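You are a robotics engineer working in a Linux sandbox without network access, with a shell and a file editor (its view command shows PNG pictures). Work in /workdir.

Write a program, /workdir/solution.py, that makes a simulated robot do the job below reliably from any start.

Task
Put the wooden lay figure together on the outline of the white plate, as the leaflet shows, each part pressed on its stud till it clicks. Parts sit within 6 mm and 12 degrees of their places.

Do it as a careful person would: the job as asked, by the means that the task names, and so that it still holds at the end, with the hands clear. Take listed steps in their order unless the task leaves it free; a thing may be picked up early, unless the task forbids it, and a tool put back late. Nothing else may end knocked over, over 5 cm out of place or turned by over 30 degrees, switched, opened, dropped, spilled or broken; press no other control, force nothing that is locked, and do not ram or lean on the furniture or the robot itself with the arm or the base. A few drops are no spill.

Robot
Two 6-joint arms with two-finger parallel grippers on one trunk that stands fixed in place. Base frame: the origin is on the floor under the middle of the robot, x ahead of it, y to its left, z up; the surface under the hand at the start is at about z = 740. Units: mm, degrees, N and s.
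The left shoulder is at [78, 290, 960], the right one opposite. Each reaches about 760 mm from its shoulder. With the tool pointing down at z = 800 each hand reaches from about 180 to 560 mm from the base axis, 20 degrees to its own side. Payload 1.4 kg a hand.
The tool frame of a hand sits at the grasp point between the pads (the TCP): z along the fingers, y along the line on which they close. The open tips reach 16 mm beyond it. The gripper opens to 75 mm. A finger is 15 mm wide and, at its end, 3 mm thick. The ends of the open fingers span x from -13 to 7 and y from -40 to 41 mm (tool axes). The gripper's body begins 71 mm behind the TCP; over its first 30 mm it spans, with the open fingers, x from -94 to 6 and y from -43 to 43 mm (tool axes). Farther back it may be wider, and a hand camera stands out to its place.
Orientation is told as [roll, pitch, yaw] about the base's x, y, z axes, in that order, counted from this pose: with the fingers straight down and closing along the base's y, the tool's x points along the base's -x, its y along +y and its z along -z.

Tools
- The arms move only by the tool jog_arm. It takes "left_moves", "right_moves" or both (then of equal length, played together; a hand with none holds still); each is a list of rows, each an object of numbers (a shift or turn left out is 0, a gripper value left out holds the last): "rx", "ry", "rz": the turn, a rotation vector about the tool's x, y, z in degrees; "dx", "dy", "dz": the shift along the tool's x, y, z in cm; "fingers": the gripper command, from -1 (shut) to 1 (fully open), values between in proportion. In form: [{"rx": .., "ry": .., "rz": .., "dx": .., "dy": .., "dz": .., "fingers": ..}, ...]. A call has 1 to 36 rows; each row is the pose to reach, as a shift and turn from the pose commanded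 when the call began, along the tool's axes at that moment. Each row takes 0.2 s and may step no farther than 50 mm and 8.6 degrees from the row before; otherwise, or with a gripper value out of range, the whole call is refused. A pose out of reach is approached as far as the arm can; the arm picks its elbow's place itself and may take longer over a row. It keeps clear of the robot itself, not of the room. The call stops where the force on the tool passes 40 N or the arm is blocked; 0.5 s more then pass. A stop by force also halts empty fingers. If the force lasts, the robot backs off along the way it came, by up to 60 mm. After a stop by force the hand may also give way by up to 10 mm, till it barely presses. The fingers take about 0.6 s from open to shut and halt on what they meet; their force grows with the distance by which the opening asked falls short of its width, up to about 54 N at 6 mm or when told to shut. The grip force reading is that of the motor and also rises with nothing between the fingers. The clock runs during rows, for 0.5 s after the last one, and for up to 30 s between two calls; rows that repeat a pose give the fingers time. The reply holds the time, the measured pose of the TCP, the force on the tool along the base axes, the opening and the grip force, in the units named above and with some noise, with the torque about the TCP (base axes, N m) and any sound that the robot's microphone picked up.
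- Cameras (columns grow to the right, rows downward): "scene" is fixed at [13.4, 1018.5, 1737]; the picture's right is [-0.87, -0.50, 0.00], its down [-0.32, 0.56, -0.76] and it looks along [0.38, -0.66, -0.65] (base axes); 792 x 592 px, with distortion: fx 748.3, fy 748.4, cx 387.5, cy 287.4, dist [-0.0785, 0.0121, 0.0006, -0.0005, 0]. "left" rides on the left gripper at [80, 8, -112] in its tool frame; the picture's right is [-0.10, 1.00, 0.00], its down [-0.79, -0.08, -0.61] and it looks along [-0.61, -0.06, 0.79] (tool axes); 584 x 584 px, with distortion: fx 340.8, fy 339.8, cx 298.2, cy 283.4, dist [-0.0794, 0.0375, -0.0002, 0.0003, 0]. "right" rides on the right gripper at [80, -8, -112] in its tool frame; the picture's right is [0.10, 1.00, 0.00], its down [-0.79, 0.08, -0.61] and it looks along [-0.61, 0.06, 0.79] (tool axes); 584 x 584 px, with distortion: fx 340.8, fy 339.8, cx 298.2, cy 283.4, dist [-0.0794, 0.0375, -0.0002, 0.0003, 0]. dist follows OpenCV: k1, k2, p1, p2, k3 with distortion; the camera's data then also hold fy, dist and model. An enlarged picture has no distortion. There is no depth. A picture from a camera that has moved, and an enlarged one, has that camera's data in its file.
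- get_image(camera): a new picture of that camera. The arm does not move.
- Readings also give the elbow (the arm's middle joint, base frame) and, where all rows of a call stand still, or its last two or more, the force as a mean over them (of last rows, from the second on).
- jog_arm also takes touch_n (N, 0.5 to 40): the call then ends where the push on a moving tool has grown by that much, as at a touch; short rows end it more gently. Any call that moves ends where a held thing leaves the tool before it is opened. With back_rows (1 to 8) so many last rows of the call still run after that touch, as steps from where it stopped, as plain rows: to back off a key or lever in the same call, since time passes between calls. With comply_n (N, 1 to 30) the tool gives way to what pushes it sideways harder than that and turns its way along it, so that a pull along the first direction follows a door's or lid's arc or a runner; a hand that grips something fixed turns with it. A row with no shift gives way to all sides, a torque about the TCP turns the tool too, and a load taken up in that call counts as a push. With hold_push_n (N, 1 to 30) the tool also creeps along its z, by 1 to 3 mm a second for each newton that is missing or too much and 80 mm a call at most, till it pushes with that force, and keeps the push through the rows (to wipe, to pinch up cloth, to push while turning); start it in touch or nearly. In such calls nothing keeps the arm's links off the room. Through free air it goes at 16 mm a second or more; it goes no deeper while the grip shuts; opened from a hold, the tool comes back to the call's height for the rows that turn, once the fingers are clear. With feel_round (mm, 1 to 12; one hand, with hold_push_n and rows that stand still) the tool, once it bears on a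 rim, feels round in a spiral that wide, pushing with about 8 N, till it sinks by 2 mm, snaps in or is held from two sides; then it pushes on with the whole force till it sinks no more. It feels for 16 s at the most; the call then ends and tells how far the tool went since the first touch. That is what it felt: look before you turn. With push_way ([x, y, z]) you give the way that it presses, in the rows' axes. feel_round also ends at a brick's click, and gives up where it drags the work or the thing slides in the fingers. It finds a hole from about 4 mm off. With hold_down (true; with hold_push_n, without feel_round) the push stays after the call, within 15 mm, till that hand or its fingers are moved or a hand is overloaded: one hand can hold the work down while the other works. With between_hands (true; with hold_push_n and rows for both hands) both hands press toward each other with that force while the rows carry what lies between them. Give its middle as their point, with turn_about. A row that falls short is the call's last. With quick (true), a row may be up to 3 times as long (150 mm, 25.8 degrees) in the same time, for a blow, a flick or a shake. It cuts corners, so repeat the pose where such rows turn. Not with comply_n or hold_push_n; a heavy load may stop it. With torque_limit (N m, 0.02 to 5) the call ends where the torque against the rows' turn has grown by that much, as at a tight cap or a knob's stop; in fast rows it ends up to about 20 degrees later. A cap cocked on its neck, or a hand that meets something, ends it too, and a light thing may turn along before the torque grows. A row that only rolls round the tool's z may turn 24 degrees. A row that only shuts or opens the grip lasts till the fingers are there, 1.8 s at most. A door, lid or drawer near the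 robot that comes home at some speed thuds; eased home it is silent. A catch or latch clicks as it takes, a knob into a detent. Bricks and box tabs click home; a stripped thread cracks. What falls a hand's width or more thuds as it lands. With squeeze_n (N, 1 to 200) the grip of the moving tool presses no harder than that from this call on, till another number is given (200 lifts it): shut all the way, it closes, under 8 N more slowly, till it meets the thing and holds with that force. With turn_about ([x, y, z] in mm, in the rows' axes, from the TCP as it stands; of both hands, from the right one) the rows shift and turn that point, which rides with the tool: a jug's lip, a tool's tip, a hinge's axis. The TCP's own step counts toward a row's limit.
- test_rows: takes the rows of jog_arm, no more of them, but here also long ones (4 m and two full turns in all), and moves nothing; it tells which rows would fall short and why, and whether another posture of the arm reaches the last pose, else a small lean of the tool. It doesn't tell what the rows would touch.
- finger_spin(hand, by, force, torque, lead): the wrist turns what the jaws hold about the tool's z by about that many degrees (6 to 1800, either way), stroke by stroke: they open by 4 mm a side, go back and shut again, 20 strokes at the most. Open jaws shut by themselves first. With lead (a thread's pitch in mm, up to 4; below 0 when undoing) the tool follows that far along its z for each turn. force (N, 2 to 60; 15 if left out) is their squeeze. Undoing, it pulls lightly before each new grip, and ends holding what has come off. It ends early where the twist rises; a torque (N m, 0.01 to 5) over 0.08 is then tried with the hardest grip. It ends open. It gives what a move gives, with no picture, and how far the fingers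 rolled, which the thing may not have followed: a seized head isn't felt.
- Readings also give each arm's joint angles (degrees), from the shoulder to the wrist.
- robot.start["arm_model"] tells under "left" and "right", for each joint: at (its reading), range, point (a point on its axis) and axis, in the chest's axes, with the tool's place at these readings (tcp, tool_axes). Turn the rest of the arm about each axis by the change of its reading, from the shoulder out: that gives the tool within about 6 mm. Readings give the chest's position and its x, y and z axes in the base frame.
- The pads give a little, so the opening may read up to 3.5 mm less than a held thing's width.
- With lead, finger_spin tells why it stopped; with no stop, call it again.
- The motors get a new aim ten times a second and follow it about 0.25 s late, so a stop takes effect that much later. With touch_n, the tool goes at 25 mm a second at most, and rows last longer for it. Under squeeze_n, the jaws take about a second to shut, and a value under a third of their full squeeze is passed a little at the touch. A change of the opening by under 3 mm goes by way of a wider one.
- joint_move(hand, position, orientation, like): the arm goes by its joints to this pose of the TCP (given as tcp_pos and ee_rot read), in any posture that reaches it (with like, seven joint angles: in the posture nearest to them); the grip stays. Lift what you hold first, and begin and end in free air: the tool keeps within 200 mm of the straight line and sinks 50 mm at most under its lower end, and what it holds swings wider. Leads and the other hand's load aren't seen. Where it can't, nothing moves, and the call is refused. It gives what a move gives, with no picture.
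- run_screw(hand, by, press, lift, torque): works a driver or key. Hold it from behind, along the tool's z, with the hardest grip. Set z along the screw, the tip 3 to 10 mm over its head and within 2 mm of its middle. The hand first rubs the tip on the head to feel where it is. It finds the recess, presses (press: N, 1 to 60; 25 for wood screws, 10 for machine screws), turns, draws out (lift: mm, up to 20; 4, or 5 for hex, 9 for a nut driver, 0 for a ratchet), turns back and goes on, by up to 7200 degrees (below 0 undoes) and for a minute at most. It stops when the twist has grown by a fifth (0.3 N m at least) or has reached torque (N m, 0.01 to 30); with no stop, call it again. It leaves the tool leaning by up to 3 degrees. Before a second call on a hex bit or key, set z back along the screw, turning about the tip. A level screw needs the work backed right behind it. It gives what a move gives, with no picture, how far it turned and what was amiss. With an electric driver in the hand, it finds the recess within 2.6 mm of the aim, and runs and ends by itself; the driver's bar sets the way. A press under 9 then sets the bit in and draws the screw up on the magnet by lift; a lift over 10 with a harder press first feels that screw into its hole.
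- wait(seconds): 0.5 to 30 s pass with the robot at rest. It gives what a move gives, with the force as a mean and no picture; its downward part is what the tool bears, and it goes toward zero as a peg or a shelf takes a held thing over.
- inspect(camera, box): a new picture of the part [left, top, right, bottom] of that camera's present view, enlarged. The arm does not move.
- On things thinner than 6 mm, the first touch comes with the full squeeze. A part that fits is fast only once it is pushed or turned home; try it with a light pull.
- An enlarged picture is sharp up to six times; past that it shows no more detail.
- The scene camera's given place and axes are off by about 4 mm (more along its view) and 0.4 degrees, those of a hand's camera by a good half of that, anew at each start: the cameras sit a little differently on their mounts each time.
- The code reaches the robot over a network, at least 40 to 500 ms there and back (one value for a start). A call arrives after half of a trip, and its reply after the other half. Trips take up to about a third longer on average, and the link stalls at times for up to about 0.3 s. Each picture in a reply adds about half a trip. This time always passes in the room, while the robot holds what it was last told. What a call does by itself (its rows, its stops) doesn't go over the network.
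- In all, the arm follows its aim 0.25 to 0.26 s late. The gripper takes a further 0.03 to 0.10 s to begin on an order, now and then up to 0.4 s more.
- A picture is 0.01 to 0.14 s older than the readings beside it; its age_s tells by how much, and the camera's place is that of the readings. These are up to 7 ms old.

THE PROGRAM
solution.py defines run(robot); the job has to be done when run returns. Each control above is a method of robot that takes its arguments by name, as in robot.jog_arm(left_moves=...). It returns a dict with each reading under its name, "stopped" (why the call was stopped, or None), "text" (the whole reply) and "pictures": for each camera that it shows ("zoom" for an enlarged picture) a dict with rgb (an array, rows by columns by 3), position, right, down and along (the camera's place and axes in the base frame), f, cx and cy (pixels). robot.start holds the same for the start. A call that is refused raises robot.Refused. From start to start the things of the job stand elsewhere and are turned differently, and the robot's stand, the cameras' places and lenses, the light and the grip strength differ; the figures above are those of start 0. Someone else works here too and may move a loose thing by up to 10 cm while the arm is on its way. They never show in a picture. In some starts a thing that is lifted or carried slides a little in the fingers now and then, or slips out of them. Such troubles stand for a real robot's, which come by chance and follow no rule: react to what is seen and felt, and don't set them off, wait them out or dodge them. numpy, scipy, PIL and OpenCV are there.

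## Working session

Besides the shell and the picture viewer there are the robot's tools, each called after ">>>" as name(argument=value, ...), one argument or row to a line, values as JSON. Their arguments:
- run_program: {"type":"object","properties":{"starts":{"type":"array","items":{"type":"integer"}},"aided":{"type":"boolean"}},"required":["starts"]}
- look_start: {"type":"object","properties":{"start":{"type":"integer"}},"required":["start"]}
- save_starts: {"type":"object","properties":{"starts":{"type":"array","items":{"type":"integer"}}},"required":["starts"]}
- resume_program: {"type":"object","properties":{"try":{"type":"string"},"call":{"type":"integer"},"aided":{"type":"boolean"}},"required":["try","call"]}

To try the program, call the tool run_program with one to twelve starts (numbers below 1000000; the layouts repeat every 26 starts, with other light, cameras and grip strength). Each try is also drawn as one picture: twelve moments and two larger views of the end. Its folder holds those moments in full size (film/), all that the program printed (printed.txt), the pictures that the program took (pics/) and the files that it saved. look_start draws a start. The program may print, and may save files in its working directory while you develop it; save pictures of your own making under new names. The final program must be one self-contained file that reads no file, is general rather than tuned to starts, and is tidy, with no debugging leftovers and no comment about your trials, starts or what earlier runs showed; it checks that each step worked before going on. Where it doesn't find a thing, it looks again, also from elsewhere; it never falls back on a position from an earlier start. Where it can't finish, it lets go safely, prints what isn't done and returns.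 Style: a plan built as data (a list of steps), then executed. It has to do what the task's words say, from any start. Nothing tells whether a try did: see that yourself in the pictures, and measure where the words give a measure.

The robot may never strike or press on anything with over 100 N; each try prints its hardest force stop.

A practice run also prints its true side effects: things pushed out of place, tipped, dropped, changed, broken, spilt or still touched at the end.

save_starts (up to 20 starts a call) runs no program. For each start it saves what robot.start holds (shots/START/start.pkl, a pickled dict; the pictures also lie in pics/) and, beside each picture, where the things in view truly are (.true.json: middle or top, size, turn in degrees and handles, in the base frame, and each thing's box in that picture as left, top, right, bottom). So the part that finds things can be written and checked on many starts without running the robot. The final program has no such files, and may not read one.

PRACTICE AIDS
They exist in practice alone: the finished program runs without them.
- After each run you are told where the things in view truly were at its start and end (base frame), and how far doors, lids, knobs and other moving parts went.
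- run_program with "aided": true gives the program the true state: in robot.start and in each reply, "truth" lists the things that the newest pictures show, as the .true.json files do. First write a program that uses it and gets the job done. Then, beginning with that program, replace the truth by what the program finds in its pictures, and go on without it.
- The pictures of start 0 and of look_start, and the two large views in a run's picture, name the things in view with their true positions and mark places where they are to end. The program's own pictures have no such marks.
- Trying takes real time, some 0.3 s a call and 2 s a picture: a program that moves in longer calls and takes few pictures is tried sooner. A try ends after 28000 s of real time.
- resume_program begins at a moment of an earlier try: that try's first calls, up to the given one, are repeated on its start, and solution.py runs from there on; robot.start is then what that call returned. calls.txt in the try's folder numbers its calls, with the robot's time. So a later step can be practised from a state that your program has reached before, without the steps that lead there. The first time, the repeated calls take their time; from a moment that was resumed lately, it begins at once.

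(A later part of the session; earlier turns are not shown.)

```bash
cd /workdir; cat src/k_job.py
```

```text
# ---------------------------------------------------------------------------------------------------- the job

WORK_DISTANCE, LONGEST_PULL = 462., 180.  # where the plate's stud is best for the arms; what still leaves it well on the board
NEAR_ENOUGH = np.array([4.3, 9.])  # of a part's place and its heading, with some to spare
WEAK_JOINTS = {"waist": 1., "chest": .7, "neck": .08, "head": .06, "pelvis": .06}  # how readily they pop open under strain
STYLE = [0]


def lineage(name):
    """The part, the one that it is pressed onto, and so on down to the plate."""
    return [name, *lineage(PARTS[name].parent)] if name else []


def marks(name, T):
    """The eye and the middle of a part."""
    return apply(T, [[0, 0, 0], PARTS[name].middle * [1, 1, 0]])


class Job(Hands):
    def __init__(self, robot):
        super().__init__(robot)
        self.snaps_before = {}  # for each part, how many snaps had been heard when it was set on its stud

    def look_at_seat(self, arm, name):
        """Measures the held part against the figure; tells whether it showed, and whether the figure did."""
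        view, sharp = self.look_at_load(arm, [apply(self.plate @ self.seat_of(name), ring((0, 0), 30, 8))], 40)
        return sharp, self.sight_plate(arm, view, 4)

    def seating(self, name):
        """The cost of seating the load as it is held, the roll to do it at, how far short to let go and how far to open."""
        held = Grasps.held(self.load, (2, 3, 3.5))
        costs, rolls, openings = held.rate_seat(self.busy, self.plate @ self.seat_of(name), self.relief())
        k = (costs + 2 * held.cost).argmin()
        return costs[k], rolls[k], held.cost[k], openings[k]

    def thread(self, name):
        """Slips the held part's eye over its stud, to just short of its seat; gives the opening to let go with, or None."""
        arm, part = self.busy, PARTS[name]
        rise, mouth = (STUD_TOP - EYE_BOTTOM, EYE_BOTTOM * Z) if part.parent else (PLATE_STUD_TOP, 0 * Z)

        def seat():
            return self.plate @ self.seat_of(name) @ seat_roll(roll)

        def miss(height):
            return apply(seat(), mouth) + height * Z - apply(self.load.at(arm), mouth)

        roll = self.seating(name)[1]
        view = self.carry(arm, seat(), rise + 24)
        if not self.sight_plate(arm, view, 10, 1.5):
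            self.find_plate_again(arm)
            view = self.carry(arm, seat(), rise + 24)
        if part.parent:
            self.refit_placed(view, part.parent)
        unclear = 0
        for _ in range(4):
            cost, roll, short, opening = self.seating(name)
            if not np.isfinite(cost):
                break
            arm.line(*(shifted(seat() @ self.load.tool, (rise + above) * Z) for above in (8, 4)), pace=7)
            for k, within in enumerate((.35, .45, .5, .55, .65, .8)):
                sharp, sighted = self.look_at_seat(arm, name)
                unclear += not sharp
                target, point = shifted(seat() @ self.load.tool, (rise + 2) * Z), apply(inv(self.load.tool), mouth)
                if unclear > 2 or sharp and (sighted or k) and arm.settle(target, within, point, 0):
                    break
                arm.settle(target, .6, point, 1 if k else 2) if norm(miss(rise + 2)[:2]) > .6 else arm.settle(target, 0, point, 1)
            if unclear > 2:
                break
            arm.nudge(miss(short)[2] * Z, pace=1.5)
            self.look_at_seat(arm, name)
            if -miss(0)[2] < rise - 2.6 and norm(miss(0)[:2]) < 2.5:
                return opening
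            arm.nudge(miss(rise + 12)[2] * Z)
        self.misses.append((name, self.load.tool))
        return None

    def insert(self, name):
        """Sets the held part on its stud and lets go, or else puts it down again."""
        arm, part = self.busy, PARTS[name]
        self.snaps_before[name] = self.sounds.count("snap")
        opening = self.thread(name)
        if opening is None:
            return self.put_down()
        seat = self.plate @ self.seat_of(name)
        self.let_go(arm, opening, level_pose(*seat[:3, 3], heading(self.load.at(arm))))
        view = arm.look_at(apply(seat, part.corners), 70)
        self.sight_plate(arm, view, 4, .5)
        self.placed[name] = inv(self.plate) @ self.loose.pop(name)
        if self.refit_placed(view, name) and gap(self.placed[name], self.seat_of(name))[0] < 2.2 or self.clicked(name):
            return
        del self.placed[name]
        self.search(name, apply(seat, part.middle))
        if (np.array(gap(self.loose[name], self.plate @ self.seat_of(name))) < [3, 20]).all():
            self.placed[name] = level_pose(*self.seat_of(name)[:3, 3], heading(inv(self.plate) @ self.loose.pop(name)))

    def move_limb(self, name, T):
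        """Notes a new pose for a part of the figure; the parts that are on it go along."""
        change = T @ inv(self.placed[name])
        for other in self.placed:
            if name in lineage(other):
                self.placed[other] = change @ self.placed[other]

    def refit_placed(self, view, name):
        """Measures where a part of the figure lies, and tells whether it shows there."""
        part, T = PARTS[name], self.plate @ self.placed[name]
        options = dict(pivot=np.zeros(3), others=self.things(name))
        fit = view.fit([(part, HERE)], T, (.3, .3, 4, .5, .5, .1), (12, 8, 6, 4, 3, 2, 2), **options)
        if fit.share < .6 and fit.seen > 60:
            fit = max(fit, view.search([(part, HERE)], T, (2, 2, 10, 2, 2, 1), 40, .6, **options), key=lambda f: f.share)
        if fit.share < .48 or fit.seen < 100:
            return False
        T = inv(self.plate) @ fit.T
        T = level_pose(*T[:2, 3], 0, heading(T))
        if norm(apply(T, part.length * X) - apply(self.placed[name], part.length * X)) > 1.5:
            self.move_limb(name, T)
        self.placed[name] = T
        return True

    def clicked(self, name):
        return self.sounds.count("snap") > self.snaps_before[name]

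    def open_joints(self):
        """How many of the figure's joints aren't fast, going by their sounds."""
        return len(self.placed) - self.sounds.count("snap") + self.sounds.count("pop")

    def press(self, name, force):
        """Presses a part of the figure down at its eye with the fingertips, till it clicks or bears that force."""
        part, relief, T = PARTS[name], self.relief(), self.plate @ self.placed[name]
        x, opening, depth, lift = (0, 7., .3, 2.5) if STYLE[0] else (BODY_START + 5 if part.parent else -9, 0., 4.5, 3.5)
        spot = np.array([x, 0, part.skin[norm(part.skin[:, :2] - [x, 0], axis=1) < 3, 2].max()])
        tips = np.array([T @ pinch(spot, yaw, lean, depth) for yaw in range(0, 360, 15) for lean in LEANS])
        cost = 12 * (1 - tips[:, 2, 2] ** 2) + ROOM_COST[relief.room(apply(shifted(tips, lift * Z), gripper_points(opening)))] / 2
        costs = [cost + reach_cost(arm.slack(tips) - 2) + (3 - np.einsum("nij,ij->n", tips[:, :3, :3], arm.tool[:3, :3])) / 4
                 + 1.5 * (arm is not self.busy) for arm in self.arms]
        a, k = np.unravel_index(np.argmin(costs), np.shape(costs))
        arm, grasp = self.arms[a], inv(T) @ tips[k]
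        self.travel(arm, shifted(tips[k], 22 * Z), opening)
        self.sight_plate(arm, arm.look_at(apply(T, ring((0, 0), 60, 0)), 20), 6, .5)
        target = self.plate @ self.placed[name] @ grasp
        arm.line(shifted(target, 9 * Z), shifted(target, 5 * Z), pace=7)
        arm.settle(shifted(target, 5 * Z), 1, FINGER_TIP * Z, 2)
        snaps, free = self.sounds.count("snap"), arm.force[2]
        for step in (target[2, 3] - arm.tool[2, 3] - 1.5, -2, -2, -2, -2, -3, -3, -3):
            if not arm.nudge(step * Z, pace=2) or self.sounds.count("snap") > snaps or arm.force[2] - free > force:
                break
        arm.jog([shifted(arm.read, rise * Z) for rise in (6, 14, 26, 40, 48, 48)], FULL_OPENING, after=4)
        view = arm.look_at(apply(T, part.corners), 70)
        self.sight_plate(arm, view, 4, .5)
        self.refit_placed(view, name)

    def fasten(self, strained=None):
        """Presses the joints that are likeliest to have popped open, till as many have clicked again."""
        weakness = {name: WEAK_JOINTS.get(PARTS[name].kind, .02) for name in self.placed}
        doubts, pressed = {name: weak + 1.5 * (name == strained) for name, weak in weakness.items()}, []
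        for _ in range(36):
            if self.open_joints() <= 0:
                return
            name, pops = max(doubts, key=doubts.get), self.sounds.count("pop")
            self.press(name, 14 if name in pressed else 9)
            doubts[name] *= .15
            pressed.append(name)
            if self.sounds.count("pop") > pops:
                doubts = {other: doubt + weakness[other] * (.2 if other == name else 1) for other, doubt in doubts.items()}
                pressed = []
        raise Setback("a joint that popped open doesn't click again")

    def off_outline(self, name):
        """How far a part is from its place, and by what angle."""
        part, T = PARTS[name], self.placed[name]
        return np.array([norm(marks(name, T) - marks(name, part.seat), axis=1).max(), gap(T, part.seat)[1]])

    def measure_figure(self):
        """Looks at the figure from above and gives the parts that don't show in their places."""
        unseen = set(self.placed)
        for x in (20, -130, 150):
            names = [n for n in self.placed if n in unseen and abs(apply(self.placed[n], PARTS[n].middle)[0] - x) < 85]
            if names:
                arm = self.view_from_above(apply(self.plate, x * X), 270, row=165)
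                view = arm.look_at(apply(self.plate, prism([(x - 110, -105), (x + 110, 105), (x - 110, 105), (x + 110, -105)], 0, 0)), 0)
                self.sight_plate(arm, view, 8, 1, bare_first=True)
                unseen -= {n for n in names if self.refit_placed(view, n)}
        return unseen

    def best_turn(self, name):
        """The joint whose turning does most to bring a part and those that go along to their places, and the angle."""
        options = []
        for joint in lineage(name):
            limb, eye = [n for n in self.placed if joint in lineage(n)], self.placed[joint][:3, 3]
            now = np.vstack([marks(n, self.placed[n]) for n in limb]) - eye
            due = np.vstack([marks(n, PARTS[n].seat) for n in limb]) - eye
            angle = np.degrees(np.arctan2(np.cross(now, due)[:, 2].sum(), (now * due).sum()))
            options.append((norm(now - due) ** 2 - norm(now @ turn(angle * Z).T - due) ** 2, joint, angle))
        return max(options)[1:]

    def turn_joint(self, joint, angle):
        """Swings a part of the figure about its eye, with all that is on it."""
        handle = "wooden chest" if PARTS[joint].kind == "waist" and "wooden chest" in self.placed else joint
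        T, grasps = self.plate @ self.placed[handle], grasps_of(PARTS[handle])
        costs, openings = self.grasp_costs(handle, grasps, T)
        lever = norm(apply(self.placed[handle], grasps.T[:, :3, 3])[:, :2] - self.placed[joint][:2, 3], axis=1)
        a, k = np.unravel_index((costs + 20 * np.isinf(grasps.seat_cost) - lever / 15).argmin(), costs.shape)
        if not np.isfinite(costs[a, k]):
            raise Setback(f"there is no way to grasp the {handle}")
        arm = self.arms[a]
        self.travel(arm, shifted(T @ grasps.T[k], 36 * Z), openings[a, k])
        self.sight_plate(arm, arm.look_at(apply(T, PARTS[handle].corners), 70), 6, .5)
        self.close_on(arm, handle, self.plate @ self.placed[handle], grasps[k], openings[a, k])
        eye, start, stiff = apply(self.plate, self.placed[joint][:3, 3]), arm.tool, self.open_joints() <= 0

        def swing(to):
            goal = turned_about(eye, turn(to * Z)) @ start
            for _ in range(3):
                miss = twist_between(arm.tool, goal) * [0, 0, 1, 1, 1, 0]
                if norm(miss[3:]) < .5 and abs(miss[2]) < .5 or not arm.jog(steps(arm.read, twisted(arm.read, miss), 1.5)):
                    break

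        for beyond in (0, 3, 6):  # a joint that is fast springs back unless it has given way
            swing(angle + beyond * np.sign(angle))
            if not stiff or self.open_joints() > 0:
                break
        swing(angle)
        arm.grip(openings[a, k])
        arm.nudge(38 * Z, pace=12)
        self.move_limb(joint, turned_about(self.placed[joint][:3, 3], turn(angle * Z)) @ self.placed[joint])
        view = arm.look_at(apply(T, PARTS[handle].corners), 70)
        self.sight_plate(arm, view, 4, .5)
        self.refit_placed(view, joint)

    def straighten(self):
        """Makes all joints fast and turns back what has come off the outline."""
        strained = None
        for _ in range(8):
            self.fasten(strained)
            self.measure_figure()
            name = max(self.placed, key=lambda n: (self.off_outline(n) / NEAR_ENOUGH).max())
            if (self.off_outline(name) < NEAR_ENOUGH).all() and self.open_joints() <= 0:
                return
            strained, angle = self.best_turn(name)
            self.turn_joint(strained, angle)
        raise Setback("the figure doesn't stay on its outline")

    def find_plate_again(self, arm):
        for distance, reach in ((230, 20), (400, 110)):
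            self.view_from_above(self.plate[:3, 3], distance, arm, 170)
            view = arm.look(np.array([.1, 0, .9, .8]) * arm.lens[2])
            if self.load:
                self.refit_load(arm, view)
            if self.sight_plate(arm, view, reach, reach / 3):
                return
        raise Setback("the plate is not where it was")

    def work_place(self):
        frame = self.bench.frame
        return shifted(frame, -X * np.clip(frame[0, 3] - WORK_DISTANCE, 0, LONGEST_PULL))

    def in_the_way(self):
        later = self.work_place()
        return [name for name, T in self.loose.items() if min(
            self.bench.outside(apply(T, PARTS[name].corners), plate)[1].min() for plate in (blend(self.plate, later, .5), later)) < 10]

    # --------------------------------------------------------------------------------------------------- steps

    def look_round(self):
        self.find_plate()
        for arm in self.arms:
            self.calibrate(arm)
        self.survey()
        for name in PARTS:
            if name not in self.loose:
                self.search(name, self.plate[:3, 3])

    def clear_the_way(self):
        """Moves the parts that lie between the plate and its work place."""
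        later = self.work_place()
        for _ in range(2 * len(PARTS)):
            if gap(later, self.plate)[0] < 15 or not self.in_the_way():
                return
            self.pick(self.in_the_way()[0], later)
            self.put_down(later)

    def pull_plate(self):
        """Draws the plate towards the robot by its stud."""
        later = self.work_place()
        grasps = Grasps.at(PLATE, [((0, 0, 5), yaw, 2 * STUD_RADIUS, 0, 0) for yaw in range(0, 180, 15)])
        for _ in range(3):
            if gap(later, self.plate)[0] < 15:
                return
            relief = relief_of(self.bench, self.plate, self.things())
            costs = [grasps.cost + grasps.rate(arm, self.plate, relief)[0] + reach_cost(arm.slack(later @ grasps.T)) for arm in self.arms]
            a, k = np.unravel_index(np.argmin(costs), np.shape(costs))
            arm = self.arms[a]
            self.travel(arm, shifted(self.plate @ grasps.T[k], 36 * Z), 25)
            if self.sight_plate(arm, arm.look_at(apply(self.plate, ring((0, 0), 70, 0)), 20), 10, 1):
                self.close_on(arm, "plate", self.plate, grasps[k], 25)
                start, way = arm.tool, later[:3, 3] - self.plate[:3, 3]
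                for share in np.linspace(0, 1, int(norm(way) / 50) + 2)[1:]:
                    if not arm.line(shifted(start, share * way), pace=10):
                        break
                self.belief.place_plate(shifted(self.plate, arm.tool[:3, 3] - start[:3, 3]), 5)
                arm.grip(25)
                arm.nudge(45 * Z)
            self.find_plate_again(arm)
        raise Setback("the plate doesn't come closer")

    def assemble(self, name):
        """Puts a part on its stud and presses it home."""
        pops = self.sounds.count("pop")
        for _ in range(8):
            if name not in self.placed:
                self.clear_seat(name)
                direct = self.pick(name)
                self.insert(name) if self.seating(name)[0] < (np.inf if direct else 6) else self.put_down()
            if name in self.placed and self.press_home(name):
                break
        else:
            raise Setback(f"the {name} doesn't go on its stud")
        if self.sounds.count("pop") > pops or self.open_joints() > 0 or (self.off_outline(name) > NEAR_ENOUGH).any():
            self.straighten()

    def clear_seat(self, name):
        """Moves the loose parts that lie where the named one is to go."""
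        outline = apply(self.plate @ self.seat_of(name), PARTS[name].corners[::3])[:, None, :2]
        for other, T in list(self.loose.items()):
            if other != name and norm(outline - apply(T, PARTS[other].corners[::3])[:, :2], axis=2).min() < 14:
                self.pick(other, self.plate)
                self.put_down(self.plate)

    def press_home(self, name):
        """Lines up a part that has been set on its stud and presses till it clicks; if it doesn't, it counts as loose again."""
        for _ in range(3):
            angle = wrapped(heading(self.seat_of(name)) - heading(self.placed[name]))
            if not self.clicked(name) and abs(angle) > min(5, np.degrees(2.5 / PARTS[name].length)):
                self.turn_joint(name, angle)
            if not self.clicked(name):
                self.press(name, 16)
        if not self.clicked(name):
            self.loose[name] = self.plate @ self.placed.pop(name)
        return name in self.placed

    def push_plate_back(self):
        """Pushes the plate's near edge with the open fingers till it lies where it did."""
        home = self.bench.frame
        near = -np.sign(home[0, 1])
        edge = [PLATE_CORNERS[:, 0].mean(), PLATE_CORNERS[1 + (near > 0), 1] + 3 * near, -5.5]
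        pushes = np.array([pinch(edge, -90 * near, lean) for lean in (30, 35, 40, 45)])
        costs = [reach_cost(arm.slack(self.plate @ pushes)) + reach_cost(arm.slack(home @ pushes)) + [3, 2, 1, 0] for arm in self.arms]
        a, k = np.unravel_index(np.argmin(costs), np.shape(costs))
        arm, push = self.arms[a], pushes[k]
        for _ in range(3):
            if gap(home, self.plate)[0] < 15:
                return
            before = shifted(push, 14 * near * Y)
            self.travel(arm, shifted(self.plate @ before, 40 * Z), FULL_OPENING)
            self.sight_plate(arm, arm.look(), 8, 1)
            arm.line(self.plate @ before, pace=10)
            arm.settle(self.plate @ before, 2, tries=2)
            start = self.plate
            for share in np.linspace(0, 1, int(gap(start, home)[0] / 35) + 2):
                if not arm.line(blend(start, home, share) @ push, pace=6):
                    break
            self.belief.place_plate(arm.tool @ inv(push), 5)
            arm.line(arm.tool @ inv(push) @ before, shifted(arm.tool @ inv(push) @ before, 50 * Z))
            self.find_plate_again(arm)
        raise Setback("the plate doesn't go back")

    def withdraw(self):
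        if self.busy:
            self.park(self.busy)

    def attempt(self, step, *arguments):
        """Carries out a step, starting afresh with empty hands after a setback; gives what stood in its way, if anything."""
        setbacks = []
        while len(setbacks) < 12 and not any(setbacks.count(s) > 3 for s in setbacks):
            try:
                if self.load:
                    self.put_down() if tilt(self.load.tool) > 180 - OVERTURNED - 20 else self.unload()
                getattr(self, step)(*arguments)
                return None
            except (Setback, self.robot.Refused) as setback:
                setbacks.append(str(setback))
                self.note(setback)
        return setbacks[-1]

    def note(self, setback):
        pass


PLAN = ([("look_round",), ("clear_the_way",), ("pull_plate",)] + [("assemble", row[0]) for row in LEAFLET]
        + [("straighten",), ("push_plate_back",), ("withdraw",)])
```

```bash
cd /workdir; cat src/a_geometry.py src/b_kit.py src/c_arm.py
```

```text
"""Puts the wooden lay figure together on its plate.

Every part is found by fitting its solid model to the pictures.  The hand camera then tells where the held
part's eye lies against the stud, and the arm is corrected till the two agree before it presses.
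Lengths are in mm and angles in degrees; poses are 4 x 4 matrices in the base frame unless said otherwise.
"""
import re
from dataclasses import dataclass, replace
from functools import cached_property, lru_cache

import cv2
import numpy as np
from numpy.linalg import inv, norm
from scipy.optimize import linear_sum_assignment
from scipy.spatial import ConvexHull
from scipy.spatial.transform import Rotation

cv2.setNumThreads(1)

# ------------------------------------------------------------------------------------------------ geometry

X, Y, Z = np.eye(3)
HERE = np.eye(4)


def unit(v):
    v = np.asarray(v, float)
    return v / np.maximum(norm(v, axis=-1, keepdims=True), 1e-12)


def turn(vector):
    """Rotation matrix of a rotation vector."""
    return Rotation.from_rotvec(vector, degrees=True).as_matrix()


def turn_of(R):
    return Rotation.from_matrix(R).as_rotvec(degrees=True)


def turn_between(a, b):
    axis = np.cross(a, b)
    return turn(unit(axis) * np.degrees(np.arctan2(norm(axis), np.dot(a, b))))


def pose(R=None, p=(0, 0, 0)):
    R, p = np.eye(3) if R is None else np.asarray(R), np.asarray(p, float)
    T = np.zeros(np.broadcast_shapes(R.shape[:-2], p.shape[:-1]) + (4, 4))
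    T[..., :3, :3], T[..., :3, 3], T[..., 3, 3] = R, p, 1
    return T


def apply(T, points):
    points = np.asarray(points, float)
    if points.ndim == 1:
        return T[..., :3, :3] @ points + T[..., :3, 3]
    return points @ np.swapaxes(T[..., :3, :3], -1, -2) + T[..., None, :3, 3]


def shifted(T, by):
    return pose(p=by) @ T


def turned_about(point, R):
    return pose(R, point - R @ point)


def heading(T):
    return np.degrees(np.arctan2(T[..., 1, 0], T[..., 0, 0]))


def tilt(T):
    return np.degrees(np.arccos(np.clip(T[..., 2, 2], -1, 1)))


def wrapped(angle):
    return (angle + 180) % 360 - 180


def blend(A, B, t):
    return pose(turn(t * turn_of(B[:3, :3] @ A[:3, :3].T)) @ A[:3, :3], A[:3, 3] + t * (B[:3, 3] - A[:3, 3]))


def gap(A, B):
    """Distance and angle between two poses."""
    return norm(A[:3, 3] - B[:3, 3]), norm(turn_of(A[:3, :3].T @ B[:3, :3]))


# ------------------------------------------------------------------------------------------------- the kit

LUG_RADIUS, LUG_TOP, EYE_BOTTOM, EYE_TOP, HOLE_RADIUS = 8.0, 7.5, 7.7, 15.5, 3.25
STUD_RADIUS, STUD_TOP, PLATE_STUD_TOP, BODY_START = 2.95, 15.0, 17.0, 9.5
PLATE_CORNERS = np.array([[-226, -95.6], [243.8, -95.6], [243.8, 99], [-226, 99]])
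PELVIS_PLAN = np.array([[-20, 17], [-20, -17], [6, -27], [15, -24], [15, 24], [6, 27]])

# Bodies: half widths at nine even stations; height at the start, the highest point and the end; the share of
# the height up to which the sides stand upright.
BODIES = {
    "waist": ([11, 12, 12.7, 13, 13, 13, 12.7, 12, 11], (17.6, 19, 17.6), .48),
    "chest": ([14, 17.1, 20, 22.8, 25, 26.3, 26.9, 26.7, 26], (18, 22, 20), .5),
    "neck": ([7.4, 7.2, 7.05, 7, 7, 7, 7.05, 7.2, 7.4], (17, 17, 17), .47),
    "head": ([7, 10.5, 12.9, 14.3, 14.9, 14.7, 13.9, 11.4, 7.2], (18, 22, 18), .44),
    "thigh": ([9.5, 11.1, 11.9, 11.8, 11.5, 10.8, 10, 9.1, 8], (18, 20, 16.8), .51),
    "shin": ([8.1, 9.4, 10, 9.8, 9.5, 8.8, 8, 7.2, 6.45], (16.7, 18, 15.6), .52),
    "foot": ([7, 7.85, 8.45, 8.8, 8.95, 8.7, 7.9, 6.4, 4.1], (15.2, 16, 14), .58),
    "upper arm": ([8, 8.8, 9.3, 9.45, 9.35, 9.1, 8.75, 8.15, 7.5], (16.7, 18, 16.2), .52),
    "forearm": ([7.05, 7.85, 8.35, 8.45, 8.15, 7.65, 7.2, 6.6, 6], (15.8, 17, 14.9), .59),
    "hand": ([6, 7, 7.75, 8, 8, 8, 7.75, 7, 6], (14, 16, 14), .59),
    "bag": ([12, 12.95, 13.9, 14.75, 15.6, 16.3, 16.9, 17.5, 18], (14.8, 16, 16), .65),
}

# The leaflet, step by step: the part, what it is pressed onto, where its eye and its far end lie on the outline
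# (origin at the plate's stud, x towards the feet), and where its own studs stand.
LEAFLET = [
    ("wooden pelvis", None, (0, 0), (25, 0), [(-30, 0), (25, -18), (25, 18)]),
    ("wooden waist", "wooden pelvis", (-30, 0), (-66, 2), [(-66, 2)]),
    ("wooden chest", "wooden waist", (-66, 2), (-130, 3), [(-130, 3), (-112, -36), (-112, 41)]),
    ("wooden neck", "wooden chest", (-130, 3), (-160, 1), [(-160, 1)]),
    ("wooden head", "wooden neck", (-160, 1), (-207, -2), []),
    ("dark thigh", "wooden pelvis", (25, 18), (103, 44), [(103, 44)]),
    ("pale thigh", "wooden pelvis", (25, -18), (106, -31), [(106, -31)]),
    ("dark shin", "dark thigh", (103, 44), (184, 34), [(184, 34)]),
    ("pale shin", "pale thigh", (106, -31), (188, -36), [(188, -36)]),
    ("dark foot", "dark shin", (184, 34), (222, 45), []),
    ("pale foot", "pale shin", (188, -36), (225, -50), []),
    ("dark upper arm", "wooden chest", (-112, 41), (-64, 80), [(-64, 80)]),
    ("pale upper arm", "wooden chest", (-112, -36), (-62, -72), [(-62, -72)]),
    ("dark forearm", "dark upper arm", (-64, 80), (-13, 62), [(-13, 62)]),
    ("pale forearm", "pale upper arm", (-62, -72), (-8, -68), [(-8, -68)]),
    ("dark hand", "dark forearm", (-13, 62), (23, 72), []),
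    ("pale hand", "pale forearm", (-8, -68), (34, -68), [(34, -68)]),
    ("red bag", "pale hand", (34, -68), (73, -68), []),
]

RIM, CREASE, LINE, BORDER = range(4)  # kinds of contour: against the background, within a part, printed, the plate's edge


def ring(centre, radius, z, n=28):
    a = np.arange(n) * 2 * np.pi / n
    return np.c_[centre[0] + radius * np.cos(a), centre[1] + radius * np.sin(a), np.full(n, z)]


def prism(plan, z0, z1):
    return np.array([[*p[:2], z] for p in plan for z in (z0, z1)], float)


def bar(a, b, z0, z1):
    side = 5 * np.cross(Z, unit([*(b - a)[:2], 0]))[:2]
    return prism([a[:2] + side, a[:2] - side, b[:2] + side, b[:2] - side], z0, z1)


def stud(at, bottom, top):
    return np.vstack([ring(at, STUD_RADIUS, bottom, 12), ring(at, STUD_RADIUS, top - 2.5, 12), ring(at, 1.45, top, 12)])


def along(polygon, step):
    """Evenly spaced points and tangents round a closed polygon."""
    points, tangents = [], []
    for a, b in zip(polygon, np.roll(polygon, -1, 0)):
        n = max(1, round(norm(b - a) / step))
        points.append(a + np.outer((np.arange(n) + .5) / n, b - a))
        tangents.append(np.tile(unit(b - a), (n, 1)))
    return np.vstack(points), np.vstack(tangents)


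class Solid:
    """A convex piece."""

    def __init__(self, points):
        self.hull = ConvexHull(points)
        self.points = self.hull.points[self.hull.vertices]
        self.planes = np.unique(self.hull.equations.round(3), axis=0)
        self.centre = (self.points.min(0) + self.points.max(0)) / 2
        self.radius = norm(self.points - self.centre, axis=1).max()

    def depth(self, points):
        """How far outside the points lie (below 0: inside)."""
        return (points @ self.planes[:, :3].T + self.planes[:, 3]).max(-1)

    def crossed(self, points, eye, grow):
        """Which lines of sight meet the piece: in front of their point, and anywhere."""
        front, anywhere = np.zeros((2, len(points)), bool)
        rays = eye - points
        off = norm(np.cross(self.centre - points, rays), axis=1) / norm(rays, axis=1)
        k = np.flatnonzero(off < self.radius + grow + .1)
        if len(k):
            start = points[k] @ self.planes[:, :3].T + self.planes[:, 3]
            rate = rays[k] @ self.planes[:, :3].T + 1e-9
            t = (grow - start) / rate
            enter, leave = np.where(rate < 0, t, -9).max(1), np.where(rate > 0, t, 9).min(1)
            anywhere[k] = enter < leave
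            front[k] = anywhere[k] & (leave > 0) & (enter < 1) | (start.max(1) < .1)
        return front, anywhere

    def skin(self, density=3):
        """Points strewn over the surface, so many to the square mm."""
        a, b, c = np.moveaxis(self.hull.points[self.hull.simplices], 1, 0)
        k = np.repeat(np.arange(len(a)), np.ceil(density * norm(np.cross(b - a, c - a), axis=1) / 2).astype(int))
        weights = np.random.default_rng(0).dirichlet([1, 1, 1], len(k)).T[..., None]
        return np.vstack([self.points, weights[0] * a[k] + weights[1] * b[k] + weights[2] * c[k]])

    def edges(self, step):
        """Rows of point, tangent, the normals of the two faces and length along the piece's edges."""
        hull, rows = self.hull, []
        normals = hull.equations[:, :3]
        for face, (corners, neighbours) in enumerate(zip(hull.simplices, hull.neighbors)):
            for k, other in enumerate(neighbours):
                if other > face and normals[face] @ normals[other] < .99999:
                    a, b = hull.points[corners[k - 1]], hull.points[corners[k - 2]]
                    length = norm(b - a)
                    n = max(1, round(length / step))
                    rest = [*((b - a) / length), *normals[face], *normals[other], length / n]
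                    rows += [[*(a + (i + .5) / n * (b - a)), *rest] for i in range(n)]
        return np.array(rows)


@dataclass
class Contour:
    points: np.ndarray
    normals: np.ndarray  # across both the edge and the line of sight, outwards
    kinds: np.ndarray
    lengths: np.ndarray

    def __getitem__(self, k):
        return Contour(self.points[k], self.normals[k], self.kinds[k], self.lengths[k])

    def moved(self, T):
        return Contour(apply(T, self.points), self.normals @ T[:3, :3].T, self.kinds, self.lengths)

    @staticmethod
    def of(points, tangents, outwards, kinds, lengths, eye):
        normals = unit(np.cross(tangents, eye - points))
        normals *= np.where((normals * outwards).sum(1) < 0, -1, 1)[:, None]
        return Contour(points, normals, kinds, lengths)

    @staticmethod
    def joined(contours):
        return Contour(*(np.concatenate(field) for field in zip(*(vars(c).values() for c in contours))))


class Shape:
    """Convex pieces, with the rims of a hole through them at the given heights."""

    def __init__(self, pieces, hole=()):
        self.solids = [Solid(p) for p in pieces]
        self.corners = np.vstack([s.points for s in self.solids])
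        self.middle = (self.corners.min(0) + self.corners.max(0)) / 2
        self.radius = norm(self.corners - self.middle, axis=1).max()
        edges = [s.edges(1.0) for s in self.solids]
        owners = [np.full(len(e), i) for i, e in enumerate(edges)]
        for z, up in zip(hole, (-Z, Z)):
            points, tangents = along(ring((0, 0), HOLE_RADIUS, z, 20), 9)
            edges.append(np.c_[points, tangents, np.tile([*up, *up, 1.5], (len(points), 1))])
            owners.append(np.full(len(points), -1))
        self.edge, self.owner = np.vstack(edges), np.concatenate(owners)
        self.sharp = ((self.edge[:, 6:9] * self.edge[:, 9:12]).sum(1) < .6) | (self.owner < 0)

    @cached_property
    def skin(self):
        return np.vstack([s.skin() for s in self.solids])

    def pieces(self, T, grow=0.):
        return [apply(T, s.points + grow * unit(s.points - s.centre) if grow else s.points) for s in self.solids]

    def hides(self, points, eye, grow):
        hidden = np.zeros(len(points), bool)
        rays = eye - points
        k = np.flatnonzero(norm(np.cross(self.middle - points, rays), axis=1) < (self.radius + grow) * norm(rays, axis=1))
        if len(k):
            for solid in self.solids:
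                hidden[k] |= solid.crossed(points[k], eye, grow)[0]
        return hidden

    def contour(self, eye):
        rays = eye - self.edge[:, :3]
        first, second = (self.edge[:, 6:9] * rays).sum(1) > 0, (self.edge[:, 9:12] * rays).sum(1) > 0
        k = np.flatnonzero((first != second) | (self.sharp & first & second))
        edge, owner, rim = self.edge[k], self.owner[k], (first != second)[k]
        seen = np.ones(len(k), bool)
        for i, solid in enumerate(self.solids):
            others = np.flatnonzero((owner != i) & seen)
            lifted = edge[others, :3] + .2 * edge[others, 6:9] * (owner[others, None] < 0)
            front, anywhere = solid.crossed(lifted, eye, -.05)
            seen[others[front]] = False
            rim[others[anywhere]] = False
        edge = edge[seen]
        return Contour.of(edge[:, :3], edge[:, 3:6], edge[:, 6:9] + edge[:, 9:12], np.where(rim[seen], RIM, CREASE),
                          edge[:, 12], eye)


class Part(Shape):
    """A part in its own frame: the origin under its eye, x along it, z up."""

    def __init__(self, name, parent, eye, end, studs):
        self.name, self.parent = name, parent
        shade, self.kind = name.split(" ", 1)
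        self.colour = "pale" if shade == "wooden" else shade
        way = np.subtract(end, eye)
        self.length = norm(way)
        self.seat = pose(turn(Z * np.degrees(np.arctan2(way[1], way[0]))), [*eye, 0])
        self.studs = [apply(inv(self.seat), [*s, 0]) for s in studs]
        if self.kind == "pelvis":
            self.plan, hole = PELVIS_PLAN, (0, 20)
            top = self.plan.mean(0) + .8 * (self.plan - self.plan.mean(0))
            pieces = [np.vstack([prism(self.plan, 0, 15.2), prism(top, 20, 20)])]
        else:
            widths, heights, upright = BODIES[self.kind]
            xs = np.linspace(BODY_START, self.length - (BODY_START if studs else 0), 9)
            self.plan = np.vstack([np.c_[xs, np.negative(widths)], np.c_[xs, widths][::-1]])
            hole = EYE_BOTTOM, EYE_TOP
            pieces = [self.body(xs, np.array(widths), heights, upright),
                      prism(ring((0, 0), LUG_RADIUS, 0), EYE_BOTTOM, EYE_TOP), bar(4 * X, 11.5 * X, EYE_BOTTOM, EYE_TOP)]
        for at in self.studs:
            inwards = -np.sign(at[1]) * Y if abs(at[1]) > 30 else -np.sign(at[0]) * X
            pieces += [prism(ring(at, LUG_RADIUS, 0), 0, LUG_TOP), stud(at, LUG_TOP, STUD_TOP),
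                       bar(at, at + 16 * inwards, 0, LUG_TOP)]
        super().__init__(pieces, hole)

    @staticmethod
    def body(xs, widths, heights, upright):
        peak = widths.argmax()
        ends = np.where(np.arange(9) < peak, 0, -1)
        swell = (widths - widths[ends]) / np.maximum(widths[peak] - widths[ends], 1e-6)
        low = np.array(heights)[ends]
        arc, sections = np.linspace(0, np.pi, 11), []
        for x, w, h in zip(xs, widths, low + swell.clip(0, 1) * (heights[1] - low)):
            dome = h * (upright + (1 - upright) * np.sin(arc))
            sections += [np.c_[np.full(11, x), w * np.cos(arc), dome], [[x, w, 0], [x, -w, 0]]]
        return np.vstack(sections)


class Plate(Shape):
    """The white plate: its printed outline, its edges and its stud."""

    def __init__(self, parts):
        super().__init__([stud((0, 0), 0, PLATE_STUD_TOP)])
        self.figures = [apply(p.seat, np.c_[p.plan, np.zeros(len(p.plan))]) for p in parts]
        self.figures += [ring(p.seat[:2, 3], 7.92, 0, 36) for p in parts]
        lines = [along(f, 1.5) for f in self.figures]
        border = along(np.c_[PLATE_CORNERS, np.zeros(4)], 3)
        self.points, self.tangents = (np.vstack(x) for x in zip(*lines, border))
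        self.kinds = np.where(np.arange(len(self.points)) < len(self.points) - len(border[0]), LINE, BORDER)

    def contour(self, eye):
        return Contour.of(self.points, self.tangents, np.cross(self.tangents, Z), self.kinds,
                          np.full(len(self.points), 1.5), eye)


PARTS = {row[0]: Part(*row) for row in LEAFLET}
PLATE = Plate(PARTS.values())


# ------------------------------------------------------------------------------------- the arms and grippers

SIDE = {"left": 1, "right": -1}
DOWN = np.diag([-1., 1, -1])  # the tool's axes at roll, pitch and yaw 0
UPPER_ARM, FOREARM, ELBOW_OFFSET, WRIST_LINK, HAND_LENGTH, HAND_OFFSET = 264.04, 252.21, 13.76, 74.05, 166.28, 44.0
JOINT_RANGE = np.array([[-148, 173], [-88, 118], [2, 175], [-88, 88], [2, 178], [-118, 118]])
FULL_STRETCH, FULL_OPENING, FINGER_TIP = 516.0, 75.0, 16.0


def joints_for(hand, T):
    """Joint angles and the stretch from shoulder to wrist for tool poses."""
    s, x, z = SIDE[hand], T[..., :3, 0], T[..., :3, 2]
    wrist = T[..., :3, 3] - HAND_LENGTH * z - HAND_OFFSET * x - [60, 300 * s, 960]
    bearing = np.arctan2(wrist[..., 1], wrist[..., 0])
    out = np.stack([np.cos(bearing), np.sin(bearing), 0 * bearing], -1)
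    pitch = np.arctan2((z * out).sum(-1), z[..., 2]) % (2 * np.pi)
    r = np.hypot(wrist[..., 0], wrist[..., 1]) - 20 - WRIST_LINK * np.sin(pitch)
    h = wrist[..., 2] - WRIST_LINK * np.cos(pitch)
    stretch = np.hypot(r, h)
    bend = np.arccos(np.clip((stretch ** 2 - UPPER_ARM ** 2 - FOREARM ** 2) / (2 * UPPER_ARM * FOREARM), -1, 1))
    lift = np.arctan2(r, h) - np.arctan2(FOREARM * np.sin(bend), UPPER_ARM + FOREARM * np.cos(bend))
    swing = np.arcsin(np.clip((z * np.cross(Z, out)).sum(-1), -1, 1))
    x0 = np.cos(pitch)[..., None] * out - np.sin(pitch)[..., None] * Z
    roll = np.arctan2((x * np.cross(z, x0)).sum(-1), (x * x0).sum(-1))
    q = np.degrees(np.stack([-s * bearing, lift, bend, pitch - lift - bend, s * swing, -s * roll], -1))
    return q + [0, 0, ELBOW_OFFSET, -ELBOW_OFFSET, 90, 0], stretch


def tool_for(hand, q):
    s = SIDE[hand]
    R = turn(-s * q[0] * Z)
    p = np.array([60, 300 * s, 960]) + 20 * R[:, 0]
    for angle, length in ((q[1], UPPER_ARM), (q[2] - ELBOW_OFFSET, FOREARM), (q[3] + ELBOW_OFFSET, WRIST_LINK)):
        R = R @ turn(angle * Y)
        p = p + length * R[:, 2]
    R = R @ turn(-s * (q[4] - 90) * X) @ turn(-s * q[5] * Z)
    return pose(R, p + HAND_LENGTH * R[:, 2] + HAND_OFFSET * R[:, 0])


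def off_trunk(hand, T):
    """How far the camera and the wrist keep from the robot's own trunk and shoulder, for tool poses."""
    camera, wrist = apply(T, [92, 0, -120]), apply(T, [-41, 0, -60])
    return np.min([(camera[..., ::2] - [172, 877]).max(-1), (wrist[..., ::2] - [229, 916]).max(-1),
                   norm(camera[..., :2] - [60, 300 * SIDE[hand]], axis=-1) - 61], axis=0)


def read_tool(reading, hand):
    R = Rotation.from_euler("xyz", reading[hand + "_ee_rot"], degrees=True).as_matrix() @ DOWN
    return pose(R, reading[hand + "_tcp_pos"])


# A finger in sections: z, x from and to, and the inner and outer face counted from the pad.
FINGER = np.array([[16, -4, 6.5, 0, 2.8], [-12, -31, 6.5, .3, 7.5], [-36, -56, 6.5, .8, 16.5], [-54, -94, 6.5, 1, 23.5],
                   [-72, -96, 6.5, 1, 25]])


def finger_piece(opening, side, sections):
    return np.array([[x, side * (opening / 2 + y), z] for z, x0, x1, y0, y1 in sections for x in (x0, x1) for y in (y0, y1)])


@lru_cache(maxsize=None)
def gripper_shape(opening):
    fingers = [finger_piece(opening, side, sections) for side in (-1, 1) for sections in (FINGER[:2], FINGER[1:])]
    return Shape([prism([(-96, -46), (-96, 46), (8, -46), (8, 46)], -101, -66)] + fingers)


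def finger_tips(opening):
    """The ends of the fingers, with only their outline against the background to go by."""
    tips = Shape([finger_piece(opening, side, FINGER[:2]) for side in (-1, 1)])
    free = tips.edge[:, 2] > FINGER[1, 0] + .5
    tips.edge, tips.owner, tips.sharp = tips.edge[free], tips.owner[free], np.zeros(free.sum(), bool)
    return tips


@lru_cache(maxsize=None)
def gripper_points(opening):
    """Points along the edges of the fingers, and with some room to spare round the gripper's body and camera."""
    z = np.r_[16:-12:-2.5, -12:-70:-5]
    x0, x1, y0, y1 = (np.interp(-z, -FINGER[:, 0], FINGER[:, i]) for i in (1, 2, 3, 4))
    spare = np.interp(-z, [0, 60], [0, 4])
    edges = [np.c_[x, side * (opening / 2 + y), z] for side in (-1, 1) for x in (x0 - spare, x1 + spare) for y in (y0, y1 + spare)]
    tips = [[1.2, side * (opening / 2 + y), FINGER_TIP] for side in (-1, 1) for y in FINGER[0, 3:]]
    body = along(np.array([[-100, -49, -64], [10, -49, -64], [10, 49, -64], [-100, 49, -64.]]), 10)[0]
    camera = [[x, y, z] for x in (62, 100) for y in (-30, -10, 10, 30) for z in (-92, -135)]
    wrist = [[x, y, z] for x in (-50, 90) for y in (-48, 0, 48) for z in (-135, -200)]
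    return np.vstack(edges + [tips, body, camera, wrist])


def outside_gripper(points, opening):
    """How far the nearest of each set of points keeps from the gripper, its camera and its wrist."""
    rear = Solid(prism([(-100, -49), (-100, 49), (105, -49), (105, 49)], -200, -88))
    return np.min([solid.depth(points).min(-1) for solid in [rear, *gripper_shape(opening).solids]], axis=0)
```

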